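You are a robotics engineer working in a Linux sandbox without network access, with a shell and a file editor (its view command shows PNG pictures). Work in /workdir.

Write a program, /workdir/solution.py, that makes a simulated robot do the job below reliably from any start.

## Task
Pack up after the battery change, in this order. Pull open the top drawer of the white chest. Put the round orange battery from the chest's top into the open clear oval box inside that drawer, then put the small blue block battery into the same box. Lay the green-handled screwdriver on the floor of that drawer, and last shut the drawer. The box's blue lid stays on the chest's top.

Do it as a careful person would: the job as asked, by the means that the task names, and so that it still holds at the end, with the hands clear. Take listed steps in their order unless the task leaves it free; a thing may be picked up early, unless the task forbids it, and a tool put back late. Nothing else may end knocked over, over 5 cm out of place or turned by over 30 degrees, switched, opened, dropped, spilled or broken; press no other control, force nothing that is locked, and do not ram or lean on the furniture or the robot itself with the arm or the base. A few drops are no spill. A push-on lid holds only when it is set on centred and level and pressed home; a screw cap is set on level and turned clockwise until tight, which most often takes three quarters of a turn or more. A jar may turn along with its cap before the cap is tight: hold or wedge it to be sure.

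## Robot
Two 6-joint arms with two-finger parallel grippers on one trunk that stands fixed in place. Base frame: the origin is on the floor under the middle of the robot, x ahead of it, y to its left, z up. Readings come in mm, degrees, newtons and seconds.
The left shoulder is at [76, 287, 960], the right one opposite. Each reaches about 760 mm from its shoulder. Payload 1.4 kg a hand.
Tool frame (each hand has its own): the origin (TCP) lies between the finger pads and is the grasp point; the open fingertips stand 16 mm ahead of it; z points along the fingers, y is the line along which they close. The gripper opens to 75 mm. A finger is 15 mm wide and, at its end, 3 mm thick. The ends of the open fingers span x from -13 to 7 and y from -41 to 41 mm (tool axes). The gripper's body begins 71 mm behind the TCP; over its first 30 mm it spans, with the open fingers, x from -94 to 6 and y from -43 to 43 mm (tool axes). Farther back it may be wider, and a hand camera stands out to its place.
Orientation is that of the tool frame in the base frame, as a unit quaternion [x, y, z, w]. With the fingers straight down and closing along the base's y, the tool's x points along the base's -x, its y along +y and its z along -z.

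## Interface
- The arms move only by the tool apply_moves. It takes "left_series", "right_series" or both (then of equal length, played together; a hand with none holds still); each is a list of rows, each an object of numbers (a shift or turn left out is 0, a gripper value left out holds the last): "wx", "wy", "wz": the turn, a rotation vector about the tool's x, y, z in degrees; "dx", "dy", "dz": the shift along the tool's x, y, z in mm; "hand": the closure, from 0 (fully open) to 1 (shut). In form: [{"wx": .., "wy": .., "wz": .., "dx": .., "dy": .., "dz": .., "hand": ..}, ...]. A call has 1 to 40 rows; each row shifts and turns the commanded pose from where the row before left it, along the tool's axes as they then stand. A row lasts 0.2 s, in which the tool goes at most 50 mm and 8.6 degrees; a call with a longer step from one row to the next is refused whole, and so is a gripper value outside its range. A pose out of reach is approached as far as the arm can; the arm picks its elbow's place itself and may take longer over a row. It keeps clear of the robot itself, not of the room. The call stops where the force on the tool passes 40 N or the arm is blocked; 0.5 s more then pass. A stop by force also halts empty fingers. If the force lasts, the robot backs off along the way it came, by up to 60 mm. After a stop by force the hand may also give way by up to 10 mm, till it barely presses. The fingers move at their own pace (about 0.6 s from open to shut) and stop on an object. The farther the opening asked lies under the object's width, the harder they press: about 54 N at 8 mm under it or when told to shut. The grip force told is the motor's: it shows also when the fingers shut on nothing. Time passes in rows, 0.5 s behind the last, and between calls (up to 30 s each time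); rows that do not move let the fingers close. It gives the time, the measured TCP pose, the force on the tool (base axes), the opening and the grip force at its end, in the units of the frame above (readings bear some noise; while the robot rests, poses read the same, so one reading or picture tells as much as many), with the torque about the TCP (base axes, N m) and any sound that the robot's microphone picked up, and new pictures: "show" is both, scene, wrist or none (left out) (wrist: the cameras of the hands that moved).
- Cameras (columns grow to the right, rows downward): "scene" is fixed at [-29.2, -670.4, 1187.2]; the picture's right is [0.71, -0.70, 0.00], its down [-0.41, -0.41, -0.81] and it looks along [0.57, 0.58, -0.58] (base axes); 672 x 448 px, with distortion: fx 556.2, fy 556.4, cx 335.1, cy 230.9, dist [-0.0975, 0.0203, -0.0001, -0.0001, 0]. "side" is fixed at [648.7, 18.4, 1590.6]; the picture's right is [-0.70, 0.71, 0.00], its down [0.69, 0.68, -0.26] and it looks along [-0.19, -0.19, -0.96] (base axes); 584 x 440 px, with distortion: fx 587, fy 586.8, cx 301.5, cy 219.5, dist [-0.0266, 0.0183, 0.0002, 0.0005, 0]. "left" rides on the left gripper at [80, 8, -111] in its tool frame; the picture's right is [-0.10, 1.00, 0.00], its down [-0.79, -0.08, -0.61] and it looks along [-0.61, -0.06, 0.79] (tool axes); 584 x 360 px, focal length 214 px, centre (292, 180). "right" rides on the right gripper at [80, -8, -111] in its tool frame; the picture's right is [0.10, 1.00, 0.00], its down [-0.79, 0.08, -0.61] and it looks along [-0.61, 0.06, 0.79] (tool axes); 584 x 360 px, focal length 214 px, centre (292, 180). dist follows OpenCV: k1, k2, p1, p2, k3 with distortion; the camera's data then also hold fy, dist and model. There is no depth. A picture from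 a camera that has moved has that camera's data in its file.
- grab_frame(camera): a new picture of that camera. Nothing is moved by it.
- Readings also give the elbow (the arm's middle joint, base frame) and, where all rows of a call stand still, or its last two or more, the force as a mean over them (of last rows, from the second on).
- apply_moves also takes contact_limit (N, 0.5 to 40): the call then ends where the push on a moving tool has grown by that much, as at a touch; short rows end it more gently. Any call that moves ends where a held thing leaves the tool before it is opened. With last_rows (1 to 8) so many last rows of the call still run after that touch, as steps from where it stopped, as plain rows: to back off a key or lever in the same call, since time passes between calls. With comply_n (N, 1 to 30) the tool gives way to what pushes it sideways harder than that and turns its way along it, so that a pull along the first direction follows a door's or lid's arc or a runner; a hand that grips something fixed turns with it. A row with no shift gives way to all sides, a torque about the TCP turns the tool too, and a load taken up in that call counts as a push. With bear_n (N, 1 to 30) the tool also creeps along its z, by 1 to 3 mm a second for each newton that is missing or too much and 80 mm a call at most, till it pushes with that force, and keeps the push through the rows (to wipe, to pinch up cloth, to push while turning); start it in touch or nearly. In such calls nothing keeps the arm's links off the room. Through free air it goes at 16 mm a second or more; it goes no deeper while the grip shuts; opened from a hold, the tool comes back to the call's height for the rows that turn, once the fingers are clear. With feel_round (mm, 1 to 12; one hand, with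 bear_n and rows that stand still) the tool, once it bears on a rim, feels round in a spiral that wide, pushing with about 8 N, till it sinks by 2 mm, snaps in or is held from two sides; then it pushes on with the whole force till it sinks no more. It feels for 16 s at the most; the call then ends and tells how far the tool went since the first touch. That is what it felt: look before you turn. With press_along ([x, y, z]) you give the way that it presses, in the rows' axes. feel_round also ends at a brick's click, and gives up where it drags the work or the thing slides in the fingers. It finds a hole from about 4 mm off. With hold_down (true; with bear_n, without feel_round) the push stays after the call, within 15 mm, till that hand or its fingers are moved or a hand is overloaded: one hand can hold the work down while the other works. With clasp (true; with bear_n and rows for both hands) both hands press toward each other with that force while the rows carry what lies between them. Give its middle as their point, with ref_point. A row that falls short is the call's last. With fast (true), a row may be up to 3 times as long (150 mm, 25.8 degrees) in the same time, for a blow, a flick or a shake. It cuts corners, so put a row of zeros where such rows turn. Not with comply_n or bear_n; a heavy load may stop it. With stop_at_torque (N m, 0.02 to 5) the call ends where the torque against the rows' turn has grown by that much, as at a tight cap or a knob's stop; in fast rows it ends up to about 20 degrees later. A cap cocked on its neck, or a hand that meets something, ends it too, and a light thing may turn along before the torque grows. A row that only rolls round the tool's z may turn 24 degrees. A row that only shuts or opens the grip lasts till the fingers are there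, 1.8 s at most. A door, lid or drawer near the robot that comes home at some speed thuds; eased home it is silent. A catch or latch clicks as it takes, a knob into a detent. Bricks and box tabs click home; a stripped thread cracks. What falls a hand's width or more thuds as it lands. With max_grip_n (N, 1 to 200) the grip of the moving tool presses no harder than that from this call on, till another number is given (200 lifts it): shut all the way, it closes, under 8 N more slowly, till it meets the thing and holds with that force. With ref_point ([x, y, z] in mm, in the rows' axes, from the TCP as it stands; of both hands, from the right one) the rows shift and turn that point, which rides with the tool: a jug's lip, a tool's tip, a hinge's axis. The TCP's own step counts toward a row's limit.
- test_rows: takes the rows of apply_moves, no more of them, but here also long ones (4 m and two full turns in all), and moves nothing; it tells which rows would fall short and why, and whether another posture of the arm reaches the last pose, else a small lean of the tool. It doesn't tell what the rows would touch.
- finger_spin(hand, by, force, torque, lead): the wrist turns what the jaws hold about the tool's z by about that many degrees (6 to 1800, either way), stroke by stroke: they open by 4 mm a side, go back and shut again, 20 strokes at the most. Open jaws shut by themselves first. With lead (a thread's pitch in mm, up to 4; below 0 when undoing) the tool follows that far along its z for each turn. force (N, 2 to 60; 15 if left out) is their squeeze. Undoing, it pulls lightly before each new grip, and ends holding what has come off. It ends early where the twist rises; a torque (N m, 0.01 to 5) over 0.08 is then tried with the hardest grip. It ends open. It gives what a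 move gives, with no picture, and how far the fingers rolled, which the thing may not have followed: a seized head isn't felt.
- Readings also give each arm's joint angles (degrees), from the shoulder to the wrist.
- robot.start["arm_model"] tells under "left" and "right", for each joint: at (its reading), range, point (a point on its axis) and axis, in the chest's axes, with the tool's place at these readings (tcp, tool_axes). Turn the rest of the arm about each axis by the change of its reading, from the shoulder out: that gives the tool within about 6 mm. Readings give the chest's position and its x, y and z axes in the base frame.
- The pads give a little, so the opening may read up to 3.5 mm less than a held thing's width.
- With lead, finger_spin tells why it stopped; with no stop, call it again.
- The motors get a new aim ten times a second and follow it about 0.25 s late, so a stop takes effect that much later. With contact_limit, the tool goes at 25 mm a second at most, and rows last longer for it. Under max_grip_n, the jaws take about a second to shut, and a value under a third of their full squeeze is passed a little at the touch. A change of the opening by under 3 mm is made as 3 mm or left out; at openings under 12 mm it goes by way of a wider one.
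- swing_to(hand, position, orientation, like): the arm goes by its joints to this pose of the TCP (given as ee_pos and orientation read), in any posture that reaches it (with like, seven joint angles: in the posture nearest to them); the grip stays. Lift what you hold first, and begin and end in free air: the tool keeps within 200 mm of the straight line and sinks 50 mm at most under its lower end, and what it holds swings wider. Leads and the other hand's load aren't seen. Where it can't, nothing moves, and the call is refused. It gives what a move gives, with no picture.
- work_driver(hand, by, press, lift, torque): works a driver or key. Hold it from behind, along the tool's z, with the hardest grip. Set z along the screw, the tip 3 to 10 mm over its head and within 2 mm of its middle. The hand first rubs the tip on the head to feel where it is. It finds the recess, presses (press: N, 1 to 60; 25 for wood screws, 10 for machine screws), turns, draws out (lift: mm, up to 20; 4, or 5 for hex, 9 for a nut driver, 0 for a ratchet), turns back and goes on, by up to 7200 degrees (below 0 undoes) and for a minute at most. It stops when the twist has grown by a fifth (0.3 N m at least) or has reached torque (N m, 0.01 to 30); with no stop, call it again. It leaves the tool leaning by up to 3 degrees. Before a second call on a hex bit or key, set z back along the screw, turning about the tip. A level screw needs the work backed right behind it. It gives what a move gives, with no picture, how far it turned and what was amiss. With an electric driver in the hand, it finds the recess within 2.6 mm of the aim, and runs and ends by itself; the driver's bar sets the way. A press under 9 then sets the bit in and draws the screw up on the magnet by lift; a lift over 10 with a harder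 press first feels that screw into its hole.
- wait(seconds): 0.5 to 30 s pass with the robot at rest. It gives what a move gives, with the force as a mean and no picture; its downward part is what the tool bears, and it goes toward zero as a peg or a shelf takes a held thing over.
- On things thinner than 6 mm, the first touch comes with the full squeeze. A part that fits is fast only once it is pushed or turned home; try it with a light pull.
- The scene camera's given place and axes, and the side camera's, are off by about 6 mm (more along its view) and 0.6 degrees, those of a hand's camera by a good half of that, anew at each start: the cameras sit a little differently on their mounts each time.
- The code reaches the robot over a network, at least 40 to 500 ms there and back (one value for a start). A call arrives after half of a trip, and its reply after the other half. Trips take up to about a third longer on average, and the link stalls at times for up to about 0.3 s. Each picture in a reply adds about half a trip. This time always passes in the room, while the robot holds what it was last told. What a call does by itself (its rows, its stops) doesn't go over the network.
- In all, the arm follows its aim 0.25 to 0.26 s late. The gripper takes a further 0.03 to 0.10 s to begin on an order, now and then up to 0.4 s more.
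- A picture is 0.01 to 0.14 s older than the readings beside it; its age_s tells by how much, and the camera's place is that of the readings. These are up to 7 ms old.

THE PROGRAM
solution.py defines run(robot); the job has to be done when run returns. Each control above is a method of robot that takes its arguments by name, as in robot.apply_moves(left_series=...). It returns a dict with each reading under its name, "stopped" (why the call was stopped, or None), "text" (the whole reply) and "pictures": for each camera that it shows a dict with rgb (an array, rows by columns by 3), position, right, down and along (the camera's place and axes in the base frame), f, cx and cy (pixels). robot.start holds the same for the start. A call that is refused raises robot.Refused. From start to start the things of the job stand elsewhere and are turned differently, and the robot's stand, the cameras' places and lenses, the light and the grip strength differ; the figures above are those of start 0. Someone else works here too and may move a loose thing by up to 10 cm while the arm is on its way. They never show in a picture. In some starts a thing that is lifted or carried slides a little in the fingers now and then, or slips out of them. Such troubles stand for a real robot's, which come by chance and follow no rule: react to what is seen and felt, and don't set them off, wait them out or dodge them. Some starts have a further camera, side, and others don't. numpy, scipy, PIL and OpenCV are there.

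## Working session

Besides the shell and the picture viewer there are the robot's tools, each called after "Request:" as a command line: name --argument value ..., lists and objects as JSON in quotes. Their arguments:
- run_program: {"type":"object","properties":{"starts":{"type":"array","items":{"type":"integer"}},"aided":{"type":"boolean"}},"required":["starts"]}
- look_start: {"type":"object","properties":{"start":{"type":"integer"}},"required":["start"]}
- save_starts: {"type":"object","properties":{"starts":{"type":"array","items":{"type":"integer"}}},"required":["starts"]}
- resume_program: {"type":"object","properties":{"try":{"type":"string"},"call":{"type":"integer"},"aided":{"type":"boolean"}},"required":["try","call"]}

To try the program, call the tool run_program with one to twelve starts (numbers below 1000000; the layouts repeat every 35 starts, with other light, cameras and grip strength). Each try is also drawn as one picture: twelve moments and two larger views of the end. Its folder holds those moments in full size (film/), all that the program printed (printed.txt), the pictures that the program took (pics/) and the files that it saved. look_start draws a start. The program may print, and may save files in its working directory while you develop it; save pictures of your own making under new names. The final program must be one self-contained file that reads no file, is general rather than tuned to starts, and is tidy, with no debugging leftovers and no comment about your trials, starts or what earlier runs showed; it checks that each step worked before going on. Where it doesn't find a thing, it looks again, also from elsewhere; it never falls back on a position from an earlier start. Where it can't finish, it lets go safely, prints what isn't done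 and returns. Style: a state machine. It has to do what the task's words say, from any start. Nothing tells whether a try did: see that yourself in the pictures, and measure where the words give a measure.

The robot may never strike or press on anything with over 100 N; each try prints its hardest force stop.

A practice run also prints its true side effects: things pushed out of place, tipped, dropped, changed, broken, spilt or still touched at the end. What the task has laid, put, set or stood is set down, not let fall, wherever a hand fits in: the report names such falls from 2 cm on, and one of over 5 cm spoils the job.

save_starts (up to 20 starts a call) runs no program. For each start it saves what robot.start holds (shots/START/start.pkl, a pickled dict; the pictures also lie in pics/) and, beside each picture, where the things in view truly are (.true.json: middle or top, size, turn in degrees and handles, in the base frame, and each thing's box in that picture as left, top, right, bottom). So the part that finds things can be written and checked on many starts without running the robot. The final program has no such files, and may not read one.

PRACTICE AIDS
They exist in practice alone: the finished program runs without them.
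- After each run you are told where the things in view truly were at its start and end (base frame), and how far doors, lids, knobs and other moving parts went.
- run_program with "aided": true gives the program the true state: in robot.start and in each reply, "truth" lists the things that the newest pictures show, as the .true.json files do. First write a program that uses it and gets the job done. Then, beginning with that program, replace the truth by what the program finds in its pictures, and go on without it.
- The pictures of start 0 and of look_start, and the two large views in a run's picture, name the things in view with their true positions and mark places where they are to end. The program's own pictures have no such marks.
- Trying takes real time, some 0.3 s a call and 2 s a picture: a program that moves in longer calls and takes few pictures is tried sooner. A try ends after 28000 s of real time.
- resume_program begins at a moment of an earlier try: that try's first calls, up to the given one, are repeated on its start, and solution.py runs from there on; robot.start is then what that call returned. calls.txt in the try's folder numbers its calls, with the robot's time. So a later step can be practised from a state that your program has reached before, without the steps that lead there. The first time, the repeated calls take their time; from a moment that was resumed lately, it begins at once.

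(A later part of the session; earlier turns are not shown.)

```bash
cd /workdir && cat src/d_arm.py src/e_eyes.py
```

```text
# ---------------------------------------------------------------- moving an arm

class Trouble(Exception):
    """A step did not work out; the state machine decides what follows."""


JOINT_LAG = np.array([0.12, 0.72, 0.2, 0.28, 0.25, 0.15])    # degrees that friction holds a joint back
JOINT_GIVE = np.array([0.5, 1.0, 2.0, 1.5, 0.8, 0.8])        # and how much farther a free joint may trail its command
JOINT_COST = np.array([1.0, 1.0, 0.7, 0.5, 0.4, 0.25])
FOLDED = np.array([-40.0, -25, 110, 75, 90, 0])
FIRST_DOUBT = np.r_[0.2, 0.2, 0.25, 2.5, 2, 2.7, 12, 12, 7, [0.7] * 3, [2.7] * 3, [0.3] * 3]   # joints, base, camera
POSTURE_DOUBT = np.r_[0.03, 0.05, 0.05, 0.15, 0.1, 0.1, [0.7] * 3, [0] * 9]


def joint_line(a, b, step=2.0):
    return np.linspace(a, b, int(np.ceil(np.max(np.abs(b - a) * JOINT_COST) / step)) + 1)


class Arm:
    """One arm: its readings, the angles last commanded, and how it truly stands against its readings.

    Angles are true ones, with the joints' offsets and sag in them, unless they are called the motors'.
    """

    def __init__(self, robot, side, world):
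        self.robot, self.side, self.world = robot, side, world
        self.other = None
        self.held, self.hold = None, None        # the thing in the hand and its place in the tool frame
        self.rng = np.random.default_rng(0)
        self.read(robot.start)
        self.aim = self.motors.copy()
        self.lag = JOINT_LAG.copy()
        self.taut = np.zeros(6)                  # which way the command pulls at each joint, from -1 to 1
        self.rest = FOLDED
        self.offsets = np.zeros(6)
        self.base = Frame()
        self.mount = self.reading.inverse().carrying(camera_frame(robot.start["pictures"][side]))
        self.covariance = np.diag(FIRST_DOUBT ** 2)
        self.last_seen = self.motors

    def read(self, reply):
        self.reply = reply
        self.reading = Frame(reply[self.side + "_ee_pos"], Rotation.from_quat(reply[self.side + "_orientation"]).as_matrix())
        coarse = np.array(reply[self.side + "_joint angles"], float)[JOINTS]
        J = joint_motions(self.side, coarse)[:3]
        self.motors = coarse + J.T @ np.linalg.solve(J @ J.T + 4 * np.eye(3), self.reading.origin - forward(self.side, coarse)[0])
        self.width = float(reply[self.side + "_grip_width"])

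    @property
    def q(self):
        return self.motors + self.offsets + sag(self.motors)

    @property
    def load(self):
        return self.held and self.held.spheres_at(self.hold)

    def to_motors(self, q):
        return q - self.offsets - sag(q)

    def tool(self, q=None):
        return self.base.carrying(Frame(*forward(self.side, self.q if q is None else q)))

    def solve(self, p, R):
        """Joint angles for tool poses, and about how many mm each leaves to the end of the arm's reach."""
        q, reserve = inverse(self.side, self.base.inward(p), self.base.R.T @ R)
        motors = self.to_motors(q)
        return q, np.minimum(reserve, 3 * np.delete(np.minimum(motors - Q_LOW, Q_HIGH - motors), 2, -1).min(-1))

    def camera_motions(self):
        """The camera's shift and turn about the TCP for each unit of the 18 calibration values, as columns."""
        tool = self.tool()
        joints = np.kron(np.eye(2), self.base.R) @ joint_motions(self.side, self.q)
        base, mount = np.eye(6), np.kron(np.eye(2), tool.R)
        base[:3] = rigid_motions(tool.origin[None], self.base.outward(arm_base(self.side)))[0].T
        mount[:3, 3:] = tool.R @ rigid_motions(np.zeros((1, 3)), self.mount.origin)[0, 3:].T
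        return np.hstack([joints, base, mount])

    def doubt(self):
        """How far the TCP may be from where it is believed to be."""
        H = self.camera_motions()[:3, :12]
        return float(np.sqrt(np.trace(H @ self.covariance[:12, :12] @ H.T)))

    def calibrate(self, change):
        self.offsets = self.offsets + change[:6]
        self.base = self.base.nudged(change[6:12], self.base.outward(arm_base(self.side)))
        self.mount = self.mount.nudged(change[12:], self.mount.origin)

    def clearance(self, q, width, load, other, ground=None, skip=(), **drawer):
        """Free distance from the room and from the robot itself; fingers and load may come down to the ground."""
        centres, radii = arm_spheres(self.side, q, width, load)
        points = self.base.outward(centres)
        room = self.world.loose_distance(points, skip)
        if ground is not None:
            low = radii < 2
            low[len(hand_spheres(width)):-LINKS] = True
            points[:, low, 2] = np.maximum(points[:, low, 2], ground + 30)
        room = np.minimum(room, self.world.fixed_distance(points, **drawer)) - radii
        coarse = np.flatnonzero((radii > 5) | (np.arange(len(radii)) % 7 == 0))
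        centres, radii = centres[:, coarse], radii[coarse]
        own = body_distance(centres) - radii
        own[:, -LINKS:2 - LINKS] = 1e3
        others, sizes = arm_spheres(self.other.side, other, self.other.width)
        keep = (sizes > 10) | (np.arange(len(sizes)) % 12 == 0)
        gaps = cdist(centres.reshape(-1, 3), others[keep]) - sizes[keep] - 20
        own = np.minimum(own, gaps.min(1).reshape(own.shape) - radii)
        folded = np.linalg.norm(centres[:, :-LINKS, None] - centres[:, None, -LINKS:4 - LINKS], axis=-1) - 42
        return room.min(1), np.minimum(own.min(1), (folded.min(2) - radii[:-LINKS]).min(1))

    def route(self, goal, margin, over_chest):
        """Joint angles that lead to the goal through free air, or None."""
        start, load = self.q, self.load
        ends = np.array([start, goal])
        room, own = self.clearance(ends, self.width, load, self.other.q)

        def free(path):
            away = np.abs((path[:, None] - ends) * JOINT_COST).max(-1)
            r, o = self.clearance(path, self.width, load, self.other.q)
            fine = (r >= np.minimum(margin, (room - 2 + away).min(-1))) & (o >= np.minimum(12, (own - 2 + away).min(-1)))
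            if over_chest:
                tcp = self.base.outward(forward(self.side, path)[0])
                fine &= (self.world.caught(tcp) | (away.min(1) < 3)) & (tcp[:, 2] < TOP + 110)
            return fine.all()

        def join(nodes):
            return np.vstack([joint_line(a, b, 1.0) for a, b in zip(nodes, nodes[1:])])

        def nearest(tree, q):
            return int(np.argmin(np.linalg.norm((np.array([node for node, _ in tree]) - q) * JOINT_COST, axis=1)))

        def branch(tree, n):
            return [] if n is None else [tree[n][0]] + branch(tree, tree[n][1])

        if free(join(ends)):
            return join(ends)
        trees = [[(start, None)], [(goal, None)]]
        for k in range(2000):
            grow, meet = trees[k % 2], trees[1 - k % 2]
            sample = start + self.rng.random() * (goal - start) + self.rng.normal(size=6) * (8 + k / 20) / np.sqrt(JOINT_COST)
            sample = np.clip(sample, Q_LOW + [8, 8, 14, 8, 8, 8], Q_HIGH - 8)
            i = nearest(grow, sample)
            way = sample - grow[i][0]
            sample = grow[i][0] + way * min(1, self.rng.uniform(3, 25) / np.linalg.norm(way * JOINT_COST))
            if not free(joint_line(grow[i][0], sample)):
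                continue
            grow.append((sample, i))
            j = nearest(meet, sample)
            if free(joint_line(sample, meet[j][0])):
                halves = branch(grow, len(grow) - 1), branch(meet, j)
                path = join(halves[k % 2][::-1] + halves[1 - k % 2])
                for _ in range(40):
                    a, b = np.sort(self.rng.integers(len(path), size=2))
                    cut = joint_line(path[a], path[b], 1.0)
                    if len(cut) < b - a and free(cut):
                        path = np.vstack([path[:a], cut, path[b + 1:]])
                return path
        return None

    def command(self, rows, **options):
        """Plays rows. False if they were cut short; the command then starts anew from where the arm is."""
        self.read(self.robot.apply_moves(**{self.side + "_series": rows}, **options))
        if self.reply["stopped"] or "out of reach" in self.reply["text"]:
            self.aim, self.taut = self.motors.copy(), np.zeros(6)
            return False
        return True

    def send(self, aims, step, **options):
        """Leads the command along the motors' angles, at most so many mm a row. True if the arm went all the way."""
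        aims = np.clip(aims, Q_LOW - 0.8, Q_HIGH + 0.8)
        dense = np.vstack([joint_line(a, b, 0.15)[1:] for a, b in zip([self.aim, *aims], aims)] + [aims[-1]])
        ps, Rs = forward(self.side, dense)
        angles = np.degrees(np.arccos(np.clip(((Rs[1:] * Rs[:-1]).sum((1, 2)) - 1) / 2, -1, 1)))
        run = np.r_[0, np.cumsum(np.maximum(np.linalg.norm(np.diff(ps, axis=0), axis=1), 5.5 * angles))]
        p, R = forward(self.side, self.aim)
        rows, ends, k = [], [], -1
        while k < len(dense) - 1:
            here = run[max(k, 0)]
            k = max(k + 1, np.searchsorted(run, here + min(step, 12 + here, 7 + 0.45 * (run[-1] - here)), "right") - 1)
            values = [*(R.T @ (ps[k] - p)), *spin_of(R.T @ Rs[k])]
            rows.append(dict(zip(("dx", "dy", "dz", "wx", "wy", "wz"), map(float, values))))
            ends.append(dense[k])
            p, R = ps[k], Rs[k]
        rows, ends = rows + [dict(dx=0.0)], ends + ends[-1:]
        for first in range(0, len(rows), 40):
            self.aim = ends[first:first + 40][-1]
            if not self.command(rows[first:first + 40], **options):
                return False
        return True

    def trailing(self):
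        """How far the joints trail their command beyond what friction explains."""
        return np.clip(self.aim - self.motors - self.taut * self.lag, -JOINT_GIVE, JOINT_GIVE)

    def follow(self, path, step, **options):
        """Moves along joint angles; the command leads each joint by as much as friction holds it back."""
        goals, trailing, aims = self.to_motors(np.array(path, float)), self.trailing(), []
        for before, goal in zip([self.motors, *goals], goals):
            self.taut = np.clip(self.taut + (goal - before) * JOINT_COST / 0.05, -1, 1)
            aims.append(goal + trailing + self.taut * self.lag)
        return self.send(aims, step, **options)

    def travel(self, goal, step=38.0, margin=22.0):
        """Goes to joint angles by a way that keeps clear of everything, and with a load over the chest."""
        for _ in range(3):
            path = self.route(goal, margin, True) if self.held else None
            for room in (margin, margin / 2):
                path = self.route(goal, room, False) if path is None else path
            if path is None:
                raise Trouble(f"the {self.side} arm finds no free way")
            if self.follow(path, step):
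                return
            self.check_load()
            reached = np.argmin(np.abs((path - self.q) * JOINT_COST).max(-1))
            self.follow(path[max(reached - 4, 0):reached + 1][::-1], 15)
        raise Trouble(f"the {self.side} arm is held up on its way")

    def slide(self, p, R, step=15.0, **options):
        """Moves the tool in a straight line. True if nothing stopped it."""
        tool = self.tool()
        w = spin_of(tool.R.T @ R)
        t = np.linspace(0, 1, int(max(np.linalg.norm(p - tool.origin) / 3, np.linalg.norm(w))) + 2)[1:, None]
        q, reserve = self.solve(tool.origin + t * (p - tool.origin), tool.R @ spin(t * w))
        if reserve.min() < -12:
            raise Trouble(f"the {self.side} arm can't reach that far")
        q[:, 2] = np.maximum(q[:, 2], Q_LOW[2] + 4)
        arrived = self.follow(q, step, **options)
        self.check_load()
        return arrived

    def trim(self, p, R, tolerance=1.3, tries=4):
        """Takes out what friction has left between the tool and its pose; gives the distance that remains."""
        goal = self.solve(p, R)[0]
        goal[2] = max(goal[2], Q_LOW[2] + 4)
        for _ in range(tries):
            if np.linalg.norm(self.tool().origin - p) < tolerance:
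                break
            taut, trailing = self.taut, self.trailing()
            if not self.follow([np.where(np.abs(goal - self.q) * JOINT_COST > 0.06, goal, self.q)], 8):
                break
            self.lag = np.clip(self.lag + 0.2 * (self.trailing() - trailing) * (self.taut - taut), 0.3 * JOINT_LAG, 2 * JOINT_LAG)
        return float(np.linalg.norm(self.tool().origin - p))

    def urge(self, shift, step=10.0):
        """Shifts the command on, so that the soft arm pulls or pushes harder. True if nothing stopped it."""
        p, R = forward(self.side, self.aim)
        q, reserve = inverse(self.side, p + line((0, 0, 0), shift, 3)[1:] @ self.base.R, R)
        fine = np.minimum.accumulate((reserve > 0.5) & (q > Q_LOW - 0.8).all(1) & (q < Q_HIGH + 0.8).all(1))
        return fine.any() and self.send(q[fine], step) and fine.all()

    def relax(self):
        """Brings the command back to where the arm is, so that it no longer pulls or pushes."""
        self.taut = np.zeros(6)
        self.send([self.motors], 15)

    def grip(self, width):
        self.command([{"hand": float(np.clip(1 - width / FULL_OPEN, 0, 1))}])

    def check_load(self):
        """Notices when the fingers have shut on nothing, which means that the held thing is gone."""
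        if self.held and self.reply["stopped"]:
            self.read(self.robot.wait(seconds=1.0))
        if self.held and self.width < 6:
            lost, self.held = self.held, None
            raise Trouble(f"the {lost.name} slipped out of the {self.side} hand")

    def park(self):
        """Folds the arm and turns it out of the way."""
        q = np.tile(FOLDED, (25, 1))
        q[:, 0] = np.linspace(-90, 30, 25)
        room, own = self.clearance(q, self.width, self.load, self.other.q)
        self.rest = q[np.argmax(np.minimum(room, 90) + np.minimum(own, 30) - 0.3 * np.abs(q[:, 0] - FOLDED[0]))]
        if np.abs(self.rest - self.q).max() > 12:
            self.travel(self.rest, margin=35.0)


# ---------------------------------------------------------------- taking pictures

FINGER_OUTSIDE = np.array([(6, 3.2, 14), (6, 3.9, 8), (6, 5, 2), (6, 6.1, -4), (6, 7.2, -10), (6, 9.2, -16), (6, 11.8, -22),
                           (6, 14.3, -28), (6, 16.8, -34), (6, 19.4, -40), (6, 21.9, -46)])
FINGER_INSIDE = np.array([(-4.9, 0, 13), (-9.8, 0, 8), (-15.1, 0, 2), (-19.4, 0, -4), (-23.1, 0, -10), (-26.7, 0, -16),
                          (-30.4, 0, -22), (-33.8, 0, -28)])


def finger_points(points, width, sign):
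    return (points + [0, width / 2, 0]) * [1, sign, 1]


def hand_parts(width):
    """The hand as convex parts in the tool frame, as its own camera sees it."""
    tip = np.vstack([FINGER_OUTSIDE[:5], FINGER_INSIDE[:5], [(6, 0, 16), (6, 3, 16), (6, 0, -10)]])
    root = np.vstack([FINGER_OUTSIDE[4:], FINGER_INSIDE[4:], [(6, 0, -10), (6, 0, -60), (6, 27, -60), (-62, 0, -68), (-62, 27, -68)]])
    parts = [finger_points(part, width, sign) for part in (tip, root) for sign in (-1, 1)]
    return parts + [np.stack(combos(*sides), -1) for sides in (((7, -62), (-44, 44), (-61, -100)), ((-12, -75), (-32, 32), (-90, -150)))]


class Eyes:
    """The cameras. Every picture is placed by the chest's edges, which also keeps the arms calibrated."""

    def __init__(self, robot, world, arms):
        self.robot, self.world, self.arms = robot, world, arms
        pictures = robot.start["pictures"]
        self.white = {name: white_of(picture) for name, picture in pictures.items()}
        self.fixed = {name: camera_frame(picture) for name, picture in pictures.items() if name not in arms}
        self.covariance = {name: np.diag(np.r_[[10] * 3, [0.9] * 3] ** 2) for name in self.fixed}
        for side, arm in arms.items():
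            self.find_mount(arm, pictures[side])

    def find_mount(self, arm, picture):
        """Finds how a hand's camera sits from the outline of the fingers in its picture."""
        view, given = View(picture, arm.mount, self.white[arm.side]), arm.mount
        edges = [finger_points(edge, arm.width, sign)[::sign * way] for sign in (-1, 1)
                 for edge, way in ((FINGER_OUTSIDE, 1), (FINGER_INSIDE, -1))]
        points, tangents = np.vstack(edges), np.vstack([unit(np.gradient(e, axis=0)) for e in edges])
        prior, change = np.linalg.inv(arm.covariance[12:, 12:]), np.zeros(6)
        for reach, blurs in ((16, (8, 5, 3, 2)), (8, (3, 2, 1.5, 1))):
            view.frame = given.nudged(change, given.origin)
            pixels, normals, J = edge_motion(view, points, tangents, -rigid_motions(points, view.frame.origin))
            step, information, support = settle(np.zeros(6), J, *find_edges(view, pixels, normals, DARK, reach), prior, -change, blurs)
            change = change + step
        if support.mean() > 0.45:
            arm.mount = given.nudged(change, given.origin)
            arm.covariance[12:, 12:] = np.linalg.inv(information + prior)

    def view(self, name, picture=None):
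        """A picture, new unless one is given, at the place where its camera is believed to be; the robot is masked."""
        if picture is None:
            picture = self.robot.grab_frame(camera=name)["pictures"][name]
        own = self.arms.get(name)
        view = View(picture, own.tool().carrying(own.mount) if own else self.fixed[name], self.white[name])
        base, (low, high) = self.world.robot or Frame(), PLATE
        for y in np.arange(low[1], high[1], 52):
            view.hide(base.outward(np.stack(combos((low[0], high[0]), (y, y + 52), (low[2], high[2])), -1)), 3)
        for z in range(0, 800, 100):
            view.hide(base.outward(oval_points(2 * COLUMN_RADIUS, 2 * COLUMN_RADIUS, (z, z + 100), 7)), 3)
        for arm in self.arms.values():
            if arm is own:
                for part in hand_parts(arm.width):
                    view.hide(arm.tool().outward(part), 3)
            else:
                centres, radii = arm_spheres(arm.side, arm.q, arm.width, arm.load)
                view.hide_spheres(arm.base.outward(centres), radii + 9)
        return view

    def find_chest(self, views):
        """Finds the chest in views given in the base frame, and goes over to its frame. True if it is there."""
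        given, world, best = [view.frame for view in views.values()], World(), None
        spread = np.diag(np.r_[[12] * 3, [1.2] * 3, 0.5] ** 2)
        for guess in chest_guesses(list(views.values())):
            merit, count, bases = 0.0, 0, []
            for view, frame in zip(views.values(), given):
                view.frame = guess.inverse().carrying(frame)
                change, _, support = register(view, world, np.array([0, DEPTH / 2, TOP]), spread)
                merit, count = merit + (support - 0.35).sum(), count + len(support)
                bases += [guess.inverse().nudged(change, np.array([0, DEPTH / 2, TOP])).inverse()] * int(support.sum())
                view.frame = frame
            if bases and (best is None or merit > best[0]):
                best = merit, count, bases
        if best is None or best[0] < max(12, 0.12 * best[1]):
            return False
        x, y, _ = np.mean([place.origin for place in best[2]], 0)
        along = np.mean([place.R[:, 0] for place in best[2]], 0)
        self.world.robot = level(x, y, 0, np.degrees(np.arctan2(along[1], along[0]))).inverse()
        self.fixed = {name: self.world.robot.carrying(frame) for name, frame in self.fixed.items()}
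        for arm in self.arms.values():
            arm.base = self.world.robot
        return True

    def look(self, name, picture=None):
        """A picture placed by the chest's edges; its `sure` tells whether they bore the place out."""
        view, world, arm = self.view(name, picture), self.world, self.arms.get(name)
        if arm:
            moved = min(np.abs((arm.motors - arm.last_seen) * JOINT_COST).max() / 20, 2)
            arm.covariance, arm.last_seen = arm.covariance + np.diag(moved * POSTURE_DOUBT ** 2), arm.motors
            H, pivot, wide = arm.camera_motions(), arm.tool().origin, np.diag(FIRST_DOUBT ** 2)
        else:
            H, pivot, wide = np.eye(6), view.frame.origin, np.diag(np.r_[[10] * 3, [0.9] * 3] ** 2)
        known = arm.covariance if arm else self.covariance[name]
        wide[12:, 12:] = known[12:, 12:]
        best = None
        for covariance, extra in ((known, 0.0), (known + wide, 0.12)):
            spread = np.diag(np.r_[[0.8] * 3, [0.08] * 3, world.doubt] ** 2)
            spread[:6, :6] += H @ covariance @ H.T
            change, information, support = register(view, world, pivot, 2 * spread)
            if best is None or support.mean() - extra > best[0]:
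                best = support.mean() - extra, covariance, spread, change, information, support
            if support.mean() > 0.55:
                break
        _, covariance, spread, change, information, support = best
        view.support = support.mean()
        view.sure = support.mean() > 0.42 and support.sum() > 15
        if view.sure:
            prior = np.linalg.inv(spread)
            after = np.linalg.inv(information / 2 + prior)
            change = after @ (information + prior / 2) @ change / 2
            gain = covariance @ H.T @ prior[:6, :6]
            covariance = covariance - gain @ (spread - after)[:6, :6] @ gain.T
            view.frame = view.frame.nudged(change, pivot)
            world.opening, world.doubt = max(world.opening + change[6], 0), max(np.sqrt(after[6, 6]), 0.5)
            if arm:
                arm.covariance = covariance
                arm.calibrate(gain @ change[:6])
            else:
                self.covariance[name], self.fixed[name] = covariance, self.fixed[name].nudged(gain @ change[:6], pivot)
        return view
```

```bash
cd /workdir && cat src/f_things.py src/x_dev.py
```

```text
# ---------------------------------------------------------------- finding the things

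def ring(x, radius, n=14):
    a = np.linspace(0, 2 * np.pi, n, endpoint=False)
    return np.stack([np.full(n, float(x)), radius * np.cos(a), radius * np.sin(a)], -1)


def rod(*stations):
    """Convex parts of a round body along x, from (x, radius) stations."""
    return [np.vstack([ring(*a), ring(*b)]) for a, b in zip(stations, stations[1:])]


def beads(low, high, radius, ys=(0,)):
    return [(x, y, 0, radius) for x in line([low], [high], max(radius, 6))[:, 0] for y in ys]


class Thing:
    """A loose thing. Its frame lies in the middle of its coloured part, with x along its length."""

    def __init__(self, name, colour, parts, spheres, spans=(), rests=((0, 0),), bare_ends=(), balance=0.0):
        self.name, self.colour, self.parts, self.bare_ends = name, colour, parts, bare_ends
        self.spans, self.balance = spans, balance   # its width in the jaws along each axis; where its weight sits
        self.points = np.vstack(parts)
        self.size = np.ptp(self.points, axis=0)
        self.spheres = np.array(spheres, np.float32)
        self.rests = [turn(1, pitch) @ turn(0, roll) for roll, pitch in rests]
        self.place = None
        self.doubt = np.inf                      # how far the place may be off

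    def spheres_at(self, place):
        return np.hstack([place.outward(self.spheres[:, :3]), self.spheres[:, 3:]])

    def lying_in(self, hold):
        """The upward way, in the tool frame, once the thing lies flat with the fingers above it."""
        long = np.argmax(np.where(np.abs(hold.R[1]) < 0.7, self.spans, 0))
        up = unit(np.cross(hold.R[:, long], [0, 1.0, 0]))
        return up * -np.sign(up[2])

    def distance(self, points):
        local = self.place.inward(points)
        gap = box_distance(local, (self.spheres[:, :3] - self.spheres[:, 3:]).min(0), (self.spheres[:, :3] + self.spheres[:, 3:]).max(0))
        near = gap < 12
        gap[near] = (np.linalg.norm(local[near][:, None] - self.spheres[:, :3], axis=-1) - self.spheres[:, 3]).min(-1)
        return gap

    def paint(self, view, place, corner, shape):
        """How much of each pixel of a window would show the thing's colour."""
        def fill(points, value):
            pixels = np.clip((view.project(place.outward(points)) - corner + 0.5) * 3 - 0.5, -2000, 2000)
            cv2.fillConvexPoly(canvas, cv2.convexHull(np.rint(pixels * 16).astype(np.int32)), value, cv2.LINE_8, 4)

        canvas = np.zeros((3 * shape[0], 3 * shape[1]), np.uint8)
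        for part in self.parts:
            fill(part, 255)
        eye = place.inward(view.frame.origin)[0]
        for end in self.bare_ends:
            if eye / end[0, 0] > 1:
                fill(end, 0)
        return cv2.resize(canvas, shape[::-1], interpolation=cv2.INTER_AREA) / np.float32(255)

    def fit(self, view, place_of, starts, steps, stiffness=0.0, world=None):
        """Fits the coloured outline: (values, agreement from 0 to 1, share of the outline that is in view)."""
        first = place_of(starts[0])
        reach = np.linalg.norm(self.size) / 2 + 12
        around = view.project(first.origin + reach * np.vstack([np.eye(3), -np.eye(3)]) @ view.frame.R.T)
        low, high = np.floor(around.min(0)).clip(-60).astype(int), np.ceil(around.max(0)).clip(max=760).astype(int)
        if (high - low).min() < 4:
            return starts[0], 0.0, 0.0
        pixels = np.stack(np.meshgrid(np.arange(low[0], high[0]), np.arange(low[1], high[1])), -1).astype(float)
        free = view.usable(pixels, 0)
        if world is not None:
            free &= in_sight(view.frame.origin, view.on_level(pixels, first.origin[2]), world)
        tint = view.sample(view.tint(self.colour), pixels)
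        full = np.percentile(tint[tint > 0.4], 70) if (tint > 0.4).any() else 1.0
        seen = np.clip((cv2.morphologyEx(tint, cv2.MORPH_CLOSE, np.ones((3, 3))) / full - 0.3) / 0.4, 0, 1) * free

        def misfit(values):
            drawn = self.paint(view, place_of(values), low, seen.shape) * free
            held = stiffness * (((values - starts[0]) / steps) ** 2).sum()
            return ((drawn - seen) ** 2).sum() / ((drawn ** 2).sum() + (seen ** 2).sum() + 1) + held

        values = min(starts, key=misfit)
        for scale in (1, 0.4):
            simplex = np.vstack([values, values + scale * np.diag(steps)])
            result = minimize(misfit, values, method="Nelder-Mead", options=dict(initial_simplex=simplex, xatol=0.25, fatol=1e-3, maxfev=70))
            values = result.x
        drawn = self.paint(view, place_of(values), low, seen.shape)
        return values, 1 - result.fun, (drawn * free).sum() / (drawn.sum() + 1e-6)

    def sight(self, view, world):
        """Looks for the thing on the chest's top and in the drawer: (place, doubt) or None."""
        mask = cv2.morphologyEx(((view.tint(self.colour) > 0.45) & (view.hidden == 0)).astype(np.uint8), cv2.MORPH_CLOSE, np.ones((3, 3)))
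        count, labels, stats, middles = cv2.connectedComponentsWithStats(mask)
        best = None
        for k in sorted(range(1, count), key=lambda n: -stats[n, 4])[:6]:
            ground = ground_under(view, middles[k], self.size[2] / 2, world)
            if ground is None or stats[k, 4] < 12:
                continue
            for n, rest in enumerate(self.rests):
                z = ground - (self.points @ rest.T)[:, 2].min()
                middle = view.on_level(middles[k], z)
                grain = view.depth(middle) / view.focal[0]
                if not 0.12 < stats[k, 4] * grain ** 2 / (self.size[0] * self.size[1]) < 5:
                    continue

                def place_of(values):
                    return Frame((values[0], values[1], z), turn(2, values[2]) @ rest)

                starts = [np.array([*middle[:2], yaw]) for yaw in range(0, 180, 12)]
                values, agreement, shown = self.fit(view, place_of, starts, np.array([4.0, 4, 8]), world=world)
                merit = agreement - 0.06 * (n > 0)
                if agreement > 0.72 and shown > 0.4 and (best is None or merit > best[0]):
                    slant = max(-unit(middle - view.frame.origin)[2], 0.15)
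                    best = merit, place_of(values), (0.5 + grain) / slant * (1 + 8 * (1 - shown) + 10 * max(0.9 - agreement, 0))
                if agreement > 0.95:
                    break
        return best and best[1:]

    def update(self, view, world):
        """Takes what a view shows of the thing. True if it was seen."""
        sighting = self.sight(view, world) if view.sure else None
        if sighting is None or sighting[1] > 9:
            return False
        place, doubt = sighting
        if self.place is None or doubt < 1.5 * self.doubt or np.linalg.norm(place.origin - self.place.origin) > 2 * doubt + 3:
            if self.place is not None and self.place.R[:2, 1] @ place.R[:2, 1] < 0:
                place = Frame(place.origin, turn(2, 180) @ place.R)
            self.place, self.doubt = self.aligned(place, view, world), doubt
        return True

    def aligned(self, place, view, world):
        return place

    def fit_hold(self, view, tool, hold):
        """How the thing sits between the fingers, and how well the picture bears that out."""
        def hold_of(values):
            return Frame(hold.origin + [values[0], 0, values[1]], turn(1, values[2]) @ hold.R)

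        values, agreement, _ = self.fit(view, lambda v: tool.carrying(hold_of(v)), [np.zeros(3)], np.array([4.0, 4, 8]), 0.004)
        return hold_of(values), agreement


class Screwdriver(Thing):
    """Its x points from the handle to the tip."""

    def __init__(self):
        super().__init__("screwdriver", GREEN, rod((-39, 6), (-35, 9), (39, 8.5)), beads(-31, 33, 9) + beads(44, 128, 3),
                         (170, 18, 18), balance=12.0)
        self.vote = 0.0

    def aligned(self, place, view, world):
        """Turns the frame round if the thin shaft shows at the handle's other end."""
        def shaft(sign):
            points = place.outward(line([sign * 47, 0, 0], [sign * 120, 0, 0], 4))
            points = points[view.shows(points, world)]
            if len(points) < 5:
                return 0.06
            pixels, normals, _ = edge_motion(view, points, place.R[:, 0], np.zeros((len(points), 1, 3)))
            gap = 1.5 + 3 * view.focal[0] / view.depth(points).mean()
            offsets = np.arange(-1.2, 1.3, 0.2)[:, None, None] * gap + np.array([-gap, 0, gap])[:, None]
            a, b, c = np.moveaxis(view.sample(view.log, pixels[:, None, None] + offsets * normals[:, None, None])[..., 0], -1, 0)
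            ridge = np.maximum(np.minimum(a, c) - b, b - np.maximum(a, c)).clip(0, 0.3)
            return ndimage.maximum_filter1d(ridge, 3, axis=1).mean(0).max()

        vote = shaft(1) - shaft(-1)
        if self.place is not None and abs(self.place.R[:, 0] @ place.R[:, 0]) > 0.9:
            vote += 0.7 * self.vote * np.sign(self.place.R[:, 0] @ place.R[:, 0])
        self.vote = abs(vote)
        return place if vote > 0 else place.carrying(level(0, 0, 0, 180))


def known_things():
    block = np.stack(combos((-22.3, 22.3), (-13, 13), (-8.7, 8.7)), -1)
    lid = np.vstack([oval_points(189, 102.6, (-5.5, 0), 10), oval_points(182.5, 96, (5.5,), 10)])
    return {"cell": Thing("orange battery", ORANGE, rod((-20.5, 7.1), (20.5, 7.1)), beads(-21, 21, 7.1), (50, 14.2, 14.2),
                          bare_ends=(ring(-20.5, 7.1), ring(20.5, 7.1))),
            "block": Thing("blue battery", BLUE, [block], beads(-17, 17, 8.8, (-5.5, 5.5)), (48, 26, 17.5),
                           ((0, 0), (90, 0), (0, 90))),
            "driver": Screwdriver(),
            "lid": Thing("blue lid", NAVY, [lid], [(*p, 7) for w in (90, 62, 34, 6) for p in oval_points(86 + w, w, (0,), w // 7 + 2)]
                         + beads(-43, 43, 7, (-44, -30, -15, 0, 15, 30, 44)))}


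def ground_under(view, pixel, height, world):
    """The level of what a thing seen at this pixel lies on: the chest's top, the drawer's floor, or None."""
    if view.rays(pixel)[2] > -0.1:
        return None
    x, y, _ = view.on_level(pixel, TOP + height)
    if view.frame.origin[2] > TOP + 25 and abs(x) < HALF_WIDTH + 15 and -15 < y < DEPTH + 15:
        return TOP
    spot = view.on_level(pixel, FLOOR + height)
    inside = abs(spot[0]) < INNER_HALF + 3 and INNER_FRONT - 3 < spot[1] + world.opening < INNER_BACK + 3
    return FLOOR if inside and in_sight(view.frame.origin, spot, world) else None


BOX_RINGS = ((BOX_TOP, 183.5, 95.6, 1.0), (FLOOR + 1, 176.5, 86.6, 0.5))     # level, length, width, weight


def find_box(views, world):
    """Finds the clear box by the faint edges of its rim and foot: (place, score, score of the next best place)."""
    step, bins = 2.0, 24
    xs = np.arange(-INNER_HALF, INNER_HALF + 1, step)
    ys = np.arange(INNER_FRONT, INNER_BACK + 1, step) - world.opening
    maps = np.zeros((2, bins, len(xs), len(ys)), np.float32)
    for view in views:
        soft = cv2.GaussianBlur(view.log, (0, 0), 0.7)
        slopes = [cv2.Sobel(soft, cv2.CV_32F, *axis)[..., ::2] / 8 for axis in ((1, 0), (0, 1))]
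        for k, (z, _, _, weight) in enumerate(BOX_RINGS):
            points = np.stack(np.meshgrid(xs, ys, [z], indexing="ij"), -1)[:, :, 0]
            pixels, shown = view.project(points), view.shows(points, world)
            if shown.sum() < 200:
                continue
            gx, gy = [view.sample(s, pixels) for s in slopes]
            noise = np.median(np.hypot(gx, gy)[shown], 0) * 1.5 + [0.002, 0.0015]
            ex, ey = [view.project(points + e) - pixels for e in np.eye(3)[:2]]
            for n, (c, s, _) in enumerate(heading(np.arange(bins) * 180 / bins)):
                t = unit(c * ex + s * ey).astype(np.float32)
                across, along = np.abs(gx * t[..., 1:] - gy * t[..., :1]), np.abs(gx * t[..., :1] + gy * t[..., 1:])
                edge = ((np.maximum(across - 1.5 * along, 0) / noise) ** 2).sum(-1)
                edge = edge / (1 + edge) * shown
                usual = cv2.GaussianBlur(edge, (0, 0), 6) / (cv2.GaussianBlur(shown.astype(np.float32), (0, 0), 6) + 1e-3)
                maps[k, n] += weight * (edge - usual) * shown

    def outline(yaw):
        rings = [turn(2, yaw) @ np.vstack([oval_points(length, width, (0,), 19)] + [line([-35, y, 0], [35, y, 0], 12) for y in (-width / 2, width / 2)]).T
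                 for _, length, width, _ in BOX_RINGS]
        directions = yaw + np.r_[np.tile(np.linspace(0, 180, 19), 2), np.zeros(14)]
        return np.array(rings)[:, :2] / step, np.rint(directions * bins / 180).astype(int) % bins

    def merit(values):
        rings, directions = outline(values[2])
        middle = (values[:2] - [xs[0], ys[0]]) / step
        return sum(ndimage.map_coordinates(m, np.vstack([directions, r + middle[:, None]]), order=1).sum() for m, r in zip(maps, rings))

    guesses = []
    for yaw in np.arange(0, 180, 3.0):
        rings, directions = outline(yaw)
        rings = np.rint(rings).astype(int)
        a, b = np.abs(rings).max((0, 2))
        votes = sum(m[n, a + i:len(xs) - a + i, b + j:len(ys) - b + j] for m, r in zip(maps, rings) for n, i, j in zip(directions, *r))
        for _ in range(2):
            i, j = np.unravel_index(np.argmax(votes), votes.shape)
            guesses.append((votes[i, j], np.array([xs[a + i], ys[b + j], yaw])))
            votes[max(i - 10, 0):i + 11, max(j - 10, 0):j + 11] = -1e3
    start = max(guesses, key=lambda g: g[0])[1]
    result = minimize(lambda v: -merit(v), start, method="Nelder-Mead",
                      options=dict(initial_simplex=np.vstack([start, start + 1.5 * np.eye(3)]), xatol=0.1, fatol=0.01))
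    rival = max(score for score, g in guesses if np.linalg.norm(g[:2] - start[:2]) > 25 or abs(wrap(g[2] - start[2], 180)) > 25)
    return level(*result.x[:2], FLOOR, result.x[2]), -result.fun, rival


# ================================================================ development only
import pickle, time, traceback
np.set_printoptions(precision=1, suppress=True, linewidth=200)
LOG = []; SNAPS = []
import builtins, io, types
TRACE = open('trace.txt', 'w')
def print(*a, **k):
    k.pop('file', None); builtins.print(*a, file=TRACE, **k); TRACE.flush()
    if not str(a[0]).startswith((' ', '[', 'lag', 'Both')): builtins.print(str(ncall()), *a)
class Snap(pickle.Pickler):
    def persistent_id(s, o):
        if isinstance(o, type) and globals().get(o.__name__) is o and o.__name__ in ('Job', 'Arm', 'World', 'Eyes', 'Thing', 'Screwdriver', 'Frame', 'View'): return o.__name__
        if isinstance(o, Recorder) or isinstance(o, View) or (isinstance(o, (types.FunctionType, types.MethodType)) and (getattr(o, '__module__', '') == __name__ or '<' in o.__qualname__)): return 'none'
def snap(job, tag):
    b = io.BytesIO(); replies = {a: a.reply for a in job.arms.values()}
    for a in replies: a.reply = {'stopped': None}
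    try: Snap(b).dump(job)
    except Exception as e: print('  snap failed', e)
    for a, r in replies.items(): a.reply = r
    SNAPS.append((ncall(), tag, b.getvalue()))
class Recorder:
    def __init__(s, robot):
        s.robot, s.start, s.Refused, s.calls, s.truth = robot, robot.start, robot.Refused, [], {}
        s.keep('start', {}, robot.start)
    def keep(s, name, kw, r):
        for t in r.get('truth', []): s.truth[t['name']] = t
        r = dict(r); r['pictures'] = {k: dict(p, rgb=cv2.imencode('.png', p['rgb'])[1]) for k, p in (r.get('pictures') or {}).items()}
        s.calls.append((name, kw, r))
    def __getattr__(s, name):
        def call(**kw):
            r = getattr(s.robot, name)(**kw); s.keep(name, kw, r)
            if r.get('stopped') or 'out of reach' in r.get('text', ''): print('   !!', len(s.calls) - 1, name, r.get('stopped'), r['text'][:260].replace('\n', ' '))
            return r
        return call
def traced(cls, name, after=None, before=None):
    f = getattr(cls, name) if isinstance(cls, type) else cls[name]
    def g(*a, **k):
        if before: before(*a, **k)
        r = f(*a, **k)
        if after: after(r, *a, **k)
        return r
    g.__name__ = name
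    if isinstance(cls, type): setattr(cls, name, g)
    else: cls[name] = g
def pl(p): return p and f"{p.arm.side} cost {p.cost:.0f} {getattr(p,'values','')} p {getattr(p,'p','')} fall {getattr(p,'fall',0):.0f}"
REC = None; T0 = time.time()
def ncall(): return len(REC.calls) - 1
for n in ('find_chest', 'survey', 'open_drawer', 'find_the_box', 'choose_grasp', 'pick', 'deliver', 'shut_drawer', 'finish', 'recover', 'give_up'):
    traced(Job, n, before=lambda j, n=n: snap(j, n) or print(f'[{ncall()}] {n} {j.todo[0].name if j.todo else ""} cpu {time.process_time():.0f}'))
def after_look(v, j, name):
    a = j.arms.get(name); W = j.world
    print(f'   look {ncall()} {name} {"sure" if v.sure else "UNSURE"} {getattr(v,"support",0):.2f} open {W.opening:.1f}', f'doubt {a.doubt():.1f}' if a else '', *[f'{t.name[:6]} {t.place.origin} {t.place.yaw:.0f} ±{t.doubt:.1f};' for t in v.things if t.name != 'blue lid'])
    LOG.append(dict(call=ncall(), cam=name, frame=(v.frame.origin, v.frame.R), hidden=np.packbits(v.hidden), white=j.eyes.white[name], opening=W.opening, sure=v.sure,
        robot=(W.robot.origin, W.robot.R), box=W.box and (W.box.origin, W.box.R), things={k: (t.place.origin, t.place.R) for k, t in W.things.items() if t.place is not None},
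        truth=dict(REC.truth), held=a and a.held and (a.held.name, a.hold.origin, a.hold.R), mount=a and (a.mount.origin, a.mount.R), width=a and a.width))
traced(Job, 'look', after_look)
traced(Job, 'best_grasp', lambda p, j, t: print('   grasp', pl(p), p and ('axis', p.axis, 'total', round(p.total), 'relay' if p.relay else '')))
traced(Arm, 'trim', lambda r, a, p, R, *x, **k: print(f'   trim {ncall()} {a.tool().origin - p} at {p}'))
traced(Arm, 'grip', lambda r, a, w: print(f'   grip {ncall()} {w:.0f} -> {a.width:.1f} tool {a.tool().origin}'))
traced(Arm, 'urge', lambda r, a, *x: print(f'   urge {ncall()} {x[0]} {r} tool {a.tool().origin} F {np.array(a.reply[a.side + "_wrist_force"])}'))
traced(Thing, 'fit_hold', lambda r, t, v, tool, h: print(f'   hold {h.origin} -> {r[0].origin} turn {spin_of(r[0].R @ h.R.T)[1]:.1f} agree {r[1]:.2f}'))
traced(globals(), 'find_box', lambda r, *a, **k: print(f'   box {r[0].origin} {r[0].yaw:.1f} score {r[1]:.0f} rival {r[2]:.0f}'))
traced(globals(), 'plan_stroke', lambda r, a, g: print('   stroke', a.side, r and (round(r.cost), r.offset, r.R[:, 2].round(2).tolist(), r.end)))
for n in ('plan_into_box', 'plan_lay', 'plan_grasp'):
    traced(globals(), n, lambda r, *a, n=n, **k: (k.get('near') or (n == 'plan_lay' and a[-1] is not None and len(a) > 5)) and print('   ', n, pl(r)))
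traced(Arm, 'route', lambda r, a, goal, *x: setattr(a, 'last_goal', goal) or (r is None and print('   no route', a.side, a.q, goal, x)))
def run(robot):
    global REC
    REC = Recorder(robot); job = None
    try:
        job = Job(REC); job.work()
    except Exception:
        print('CRASH', traceback.format_exc())
    finally:
        if job: print('lag', *[np.round(a.lag, 2).tolist() for a in job.arms.values()], 'cpu', time.process_time())
        pickle.dump(dict(calls=REC.calls, log=LOG, snaps=SNAPS), open('rec.pkl', 'wb'))
```

```bash
cd /workdir && cat src/g_plan.py
```

```text
# ---------------------------------------------------------------- choosing poses

HANDLE_JAWS = 30.0
HOVER = 50.0
UNFIT = 300.0                                    # plans that cost this much can't be carried out
DOWN = turn(1, 180)


def search(arm, propose, ranges, width, load=None, least=4.0, plenty=12.0, near=None, **context):
    """The cheapest of the proposed tool poses that the arm can take and leave again, or None.

    propose turns rows of values into arrays, among them cost, p, R and the way out. With near, an earlier
    plan, only poses close to that one are tried.
    """
    def strain(room, needed, enough):
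        return 2 * np.maximum(enough - room, 0) + (room < needed) * (UNFIT + 3 * (needed - room))

    low, high = np.array(ranges, float).T
    if near is None:
        values = arm.rng.uniform(low, high, (5000, len(low)))
    else:
        values = np.clip(near.values + arm.rng.normal(size=(300, len(low))) * (high - low) * np.linspace(0, 0.03, 300)[:, None], low, high)
    for spread in (0.08, 0.04, 0.015, 0) if near is None else (0.01, 0):
        options = propose(values)
        stops = options["p"][:, None] + np.linspace(0, 1, 5)[:, None] * options["way"][:, None]
        q, reserve = arm.solve(stops, options["R"][:, None])
        bound = options["cost"] + strain(reserve.min(1), 1.5, 12)
        if near is not None:
            bound += np.linalg.norm(spin_of(near.R.T @ options["R"]), axis=1)
        if bound.min() > UNFIT + 120:
            return None
        total = np.full(len(bound), np.inf)
        for chunk in np.array_split(np.argsort(bound)[:1200], 8):
            room, own = np.full((2, len(chunk)), 1e3)
            for k in (0, 4, 2, 1, 3) if options["way"].any() else (0,):
                keep = bound[chunk] + np.maximum(strain(room, least, plenty), strain(own, 6, 16)) < total.min() + 15
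                chunk, room, own = chunk[keep], room[keep], own[keep]
                if len(chunk):
                    room, own = np.minimum((room, own), arm.clearance(q[chunk, k], width, load, arm.other.rest, **context))
            total[chunk] = bound[chunk] + np.maximum(strain(room, least, plenty), strain(own, 6, 16))
        order = np.argsort(total)[:min(20, np.isfinite(total).sum())]
        if not len(order):
            return None
        parents = np.tile(values[order], (400 // len(order), 1))
        noise = arm.rng.normal(size=parents.shape) * (high - low) * spread * arm.rng.random((len(parents), 1))
        plan = SimpleNamespace(**{key: rows[order[0]] for key, rows in options.items()})
        plan.arm, plan.cost, plan.values, plan.width = arm, total[order[0]], values[order[0]], width
        if plan.cost > UNFIT + 2000 * spread:
            break
        values = np.vstack([values[order], np.clip(parents + noise, low, high)])
    return plan if plan.cost < UNFIT else None


def cheapest(plans):
    return min((plan for plan in plans if plan is not None), key=lambda plan: plan.cost, default=None)


def lacking(value, needed):
    """The cost of a value that falls short of what is needed."""
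    return (value < needed) * (UNFIT + 3 * (needed - value))


def tipped(toward, tilt, yaw):
    """A tool that points down, turned by yaw and then tilted toward a heading."""
    return turn(2, toward) @ turn(1, -tilt) @ turn(2, yaw - toward) @ DOWN


def plan_view(arm, targets, distance, earlier=(), least=28.0):
    """A pose from which the hand's camera sees these points, from elsewhere than the earlier eyes."""
    middle = targets.mean(0)

    def propose(values):
        toward, tilt, yaw, ahead, aside, away = values.T
        R = tipped(toward, tilt, yaw)
        sight = (R @ unit(np.stack([ahead, aside, np.ones_like(aside)], -1))[..., None])[..., 0]
        eye = middle - away[:, None] * sight
        local = (targets - eye[:, None]) @ (R @ arm.mount.R)
        u, v = np.abs(local[..., 0]) / np.maximum(local[..., 2], 1), local[..., 1] / np.maximum(local[..., 2], 1)
        seen = (u < 1.15) & (np.abs(v) < 0.72) & ((v < -0.16) | (u > v + 0.5)) & in_sight(eye[:, None], targets, arm.world)
        p = eye - R @ arm.mount.origin
        cost = 120 * (1 - seen.mean(1)) + 40 * np.abs(np.log(away / distance)) + 70 * (1 + sight[:, 2])
        cost += 0.08 * np.abs((arm.solve(p, R)[0] - arm.q) * JOINT_COST).max(1) + lacking(100 * seen.mean(1), 20)
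        for old in earlier:
            cost += 0.4 * np.maximum(130 - np.linalg.norm(eye - old, axis=1), 0)
        return dict(cost=cost, p=p, R=R, way=0 * p)

    ranges = (-180, 180), (0, 75), (-180, 180), (-0.6, -0.15), (-0.6, 0.6), (0.7 * distance, 2.4 * distance)
    return search(arm, propose, ranges, arm.width, arm.load, least, least + 12)


def widest_opening(world):
    """How far the drawer may come out before it nears its stop or the robot's column."""
    outline = np.vstack([line([-HALF_WIDTH, 0, 500], [HALF_WIDTH, 0, 500], 8), line([-68, -39, 492], [68, -39, 492], 8)])
    openings = np.arange(0, TRAVEL - 2, 2.0)
    room = body_distance(world.robot.inward(outline - openings[:, None, None] * [0, 1, 0])).min(1)
    return float(openings[np.minimum.accumulate(room) >= 16].max(initial=0))


def plan_stroke(arm, goal):
    """The hold on the handle that takes the drawer best toward the goal, or None."""
    world = arm.world
    tilt, lean, flip, twist, offset = combos(range(15, 71, 5), range(-60, 61, 10), (0, 180), (-12, 0, 12), (-25, 0, 25))
    R = turn(0, 180 + tilt) @ turn(1, lean) @ turn(2, flip + twist)
    comfort = np.abs(tilt - 40) + 0.4 * np.abs(lean) + 1.2 * np.abs(twist) + 0.5 * np.abs(offset)
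    least = np.full(len(R), 20.0)

    def fits(keep, d, back):
        q, reserve = arm.solve(handle_point(offset[keep], d) - back * R[keep, :, 2], R[keep])
        keep, q, reserve = keep[reserve > 3], q[reserve > 3], reserve[reserve > 3]
        if not len(keep):
            return keep
        room, own = arm.clearance(q, HANDLE_JAWS, None, arm.other.rest, skip=[world.box], opening=d, handle=False)
        least[keep] = np.minimum.reduce([least[keep], reserve, own, room + 6])
        return keep[(room > 6) & (own > 6)]

    keep = fits(fits(np.arange(len(R)), world.opening, 0), world.opening, 40)
    keep = keep[np.argsort(comfort[keep])[::max(1, len(keep) // 500)]]
    plans = []
    for d in line([world.opening], [goal], 20)[1:, 0]:
        keep = fits(keep, d, 0)
        ends = fits(keep, d, 32)
        if len(ends):
            cost = comfort[ends] + 3 * (20 - least[ends]) + (60 + abs(goal - d) if abs(goal - d) > 1 else 0)
            k = ends[np.argmin(cost)]
            plans.append(SimpleNamespace(arm=arm, cost=cost.min(), offset=offset[k], R=R[k], end=d))
    return cheapest(plans)


def plan_grasp(arm, thing, axis, flip, tilts=(-60, 45), near=None):
    """A grasp that closes along one of the thing's axes, or None."""
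    place = thing.place
    closing = unit(place.R[:, axis] * [1, 1, 0]) * flip
    frame = np.column_stack([np.cross(closing, -UP), closing, -UP])
    extent = np.ptp(thing.points @ place.R.T @ frame, axis=0)
    width = float(min(thing.spans[axis] + 24, FULL_OPEN))
    ground = place.origin[2] - extent[2] / 2
    fingers = hand_spheres(width)
    fingers = fingers[fingers[:, 3] < 2, :3]
    tip, steps = np.array([0, 0, TIP]), np.arange(-40, 41, 1.0)
    play = max(min(extent[0] / 2 - 5, 25), 0.5)

    def propose(values):
        tilt, lean, twist, along, sideways = values.T
        aligned, own = frame @ turn(2, twist) @ turn(0, lean), turn(1, tilt)
        R = aligned @ own
        depth = (extent[2] / 2 - 1 + ((fingers - tip) @ R[:, 2, :, None])[..., 0].min(1)) / -aligned[:, 2, 2]
        x, _, z = np.moveaxis(tip + np.stack(np.broadcast_arrays(steps, 0, -depth[:, None]), -1) @ own, -1, 0)
        on_pad = (x < 5) & (z < TIP) & (z > -4) & (x > -7 - 0.85 * (TIP - z))
        middle = (on_pad * steps).sum(1) / np.maximum(on_pad.sum(1), 1)
        bite = depth + np.maximum(-5 * own[:, 0, 2], 7 * own[:, 0, 2])
        offset = np.stack([-middle, 0 * depth, depth], -1)
        p = place.origin + along[:, None] * frame[:, 0] + (aligned @ offset[..., None])[..., 0] - R @ tip
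        centre = tip - ((offset + along[:, None] * [1, 0, 0])[:, None] @ own)[:, 0]
        cost = 0.15 * np.abs(tilt) + 0.6 * np.abs(lean) + 0.02 * twist ** 2 + 0.4 * np.abs(along - thing.balance * frame[:, 0] @ place.R[:, 0])
        cost += 5 * np.maximum(5 - bite, 0) + lacking(bite, 2.5) + lacking(on_pad.sum(1), 6)
        return dict(cost=cost, p=p, R=R, way=HOVER * unit(UP - sideways[:, None] * R[:, :, 2]), centre=centre,
                    turned=np.swapaxes(own, 1, 2) @ frame.T @ place.R)

    twist = 32 if extent[0] > 20 else 18
    plan = search(arm, propose, (tilts, (-16, 16), (-twist, twist), (-play, play), (0, 2)), width, near=near, ground=ground, skip=[thing])
    if plan is not None:
        plan.hold, plan.axis, plan.flip, plan.tilts = Frame(plan.centre, plan.turned), axis, flip, tilts
    return plan


def release_width(thing, hold):
    return float(thing.spans[np.argmax(np.abs(hold.R[1]))] + 6)


def plan_into_box(arm, thing, hold, near=None):
    """A pose that holds the thing as low in the box as the hand can go, or None."""
    world, box, width = arm.world, arm.world.box, release_width(thing, hold)
    load = thing.spheres_at(hold)
    spheres = np.vstack([hand_spheres(width), load])
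    margin = np.r_[np.full(len(spheres) - len(load), 5.0), np.full(len(load), 8.0)] + spheres[:, 3]
    inside = [other for other in world.things.values() if other is not thing and other.place is not None and world.in_box(other)]
    beneath = np.vstack([np.zeros((0, 4))] + [other.spheres_at(other.place) for other in inside])

    def propose(values):
        toward, tilt, yaw, along, across, slant, rise = values.T
        R = tipped(toward, tilt, yaw)
        p = box.outward(np.stack([along, across, 0 * along], -1)) * [1, 1, 0] - R @ hold.origin
        points = (p[:, None] + spheres[:, :3] @ np.swapaxes(R, 1, 2)).astype(np.float32)
        wall = oval_distance(box.inward(points), BOX_LENGTH, BOX_WIDTH)
        depth = (BOX_TOP - BOX_FLOOR) * np.clip((-wall - 2 - margin) / 3, 0, 1)
        lowest = np.where(wall > margin + 6, FLOOR + margin, BOX_TOP + margin - depth * 2)
        lowest = np.maximum(lowest, BOX_FLOOR + 1 + spheres[:, 3])
        for *spot, radius in beneath:
            over = np.hypot(points[..., 0] - spot[0], points[..., 1] - spot[1]) < spheres[:, 3] + radius
            lowest = np.where(over, np.maximum(lowest, spot[2] + radius + 2 + spheres[:, 3]), lowest)
        height = (lowest - points[..., 2]).max(1) + rise
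        fall = height - BOX_FLOOR - thing.size.min() / 2
        out = unit(UP - slant[:, None] * R[:, :, 2])
        way = out * (np.maximum(BOX_TOP + 18 - height - (points[..., 2] - spheres[:, 3]).min(1), 15) / out[:, 2])[:, None]
        cost = 0.5 * fall + 0.1 * tilt + 2 * slant + lacking(BOX_TOP + 8 - height, 0)
        cost += lacking(-(wall + margin)[:, -len(load):].max(1), 0)
        return dict(cost=cost, p=p + height[:, None] * UP, R=R, way=way, fall=fall)

    ranges = (-180, 180), (0, 70), (-180, 180), (-78, 78), (-32, 32), (0, 3), (0, 60)
    return search(arm, propose, ranges, width, load, 4.0, 9.0, near, skip=[thing, *inside])


def plan_lay(arm, thing, hold, ground, rate, near=None):
    """A pose that lays the thing on the chest's top or the drawer's floor where rate(places, axes) is low, or None."""
    world, width = arm.world, release_width(thing, hold) + 6
    load = thing.spheres_at(hold)
    fingers = hand_spheres(width)
    fingers = fingers[fingers[:, 3] < 2, :3]
    closing = np.array([0, 1.0, 0])
    lying = thing.lying_in(hold)
    tilted = np.array([np.cross(closing, -lying), closing, -lying])
    if ground == TOP:
        area = (-HALF_WIDTH + 40, HALF_WIDTH - 40), (25, DEPTH / 2)
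    else:
        area = (-INNER_HALF, INNER_HALF), (INNER_FRONT - world.opening, 20)

    def propose(values):
        x, y, yaw, lean, slant = values.T
        R = turn(2, yaw) @ DOWN @ turn(0, lean) @ tilted
        heights = np.hstack([R[:, 2] @ fingers.T - 0.5, R[:, 2] @ load[:, :3].T - load[:, 3]])
        p = np.stack([x, y, 0 * x], -1) - R @ hold.origin
        p[:, 2] = ground - heights.min(1)
        fall = heights[:, len(fingers):].min(1) - heights.min(1)
        points = p[:, None] + load[:, :3] @ np.swapaxes(R, 1, 2)
        raised = points + (ground + 40 - points[..., 2:]) * UP
        room = (np.minimum(world.fixed_distance(raised), world.loose_distance(points, [thing])) - load[:, 3]).min(1)
        if len(world.clutter) and ground != TOP:
            room = np.minimum(room, cdist(points[:, ::2].reshape(-1, 3), world.clutter).min(1).reshape(len(p), -1).min(1) - 10)
        out = unit(UP - slant[:, None] * R[:, :, 2])
        cost = rate(p + R @ hold.origin, R @ hold.R) + 0.3 * np.abs(lean) + 1.5 * fall + 2 * slant + lacking(-fall, -14)
        cost += 1.5 * np.maximum(22 - room, 0) + lacking(room, 7) + UNFIT * ~world.caught(points * [1, ground == TOP, 1] - (ground != TOP) * np.array([0, 1, 0])).all(1)
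        return dict(cost=cost, p=p, R=R, way=out * ((45 if ground == TOP else BOX_TOP + 25 - FLOOR) / out[:, 2:]), fall=fall)

    return search(arm, propose, (*area, (-180, 180), (-50, 50), (0, 2)), width, load, 5.0, 14.0, near, ground=ground, skip=[thing])
```

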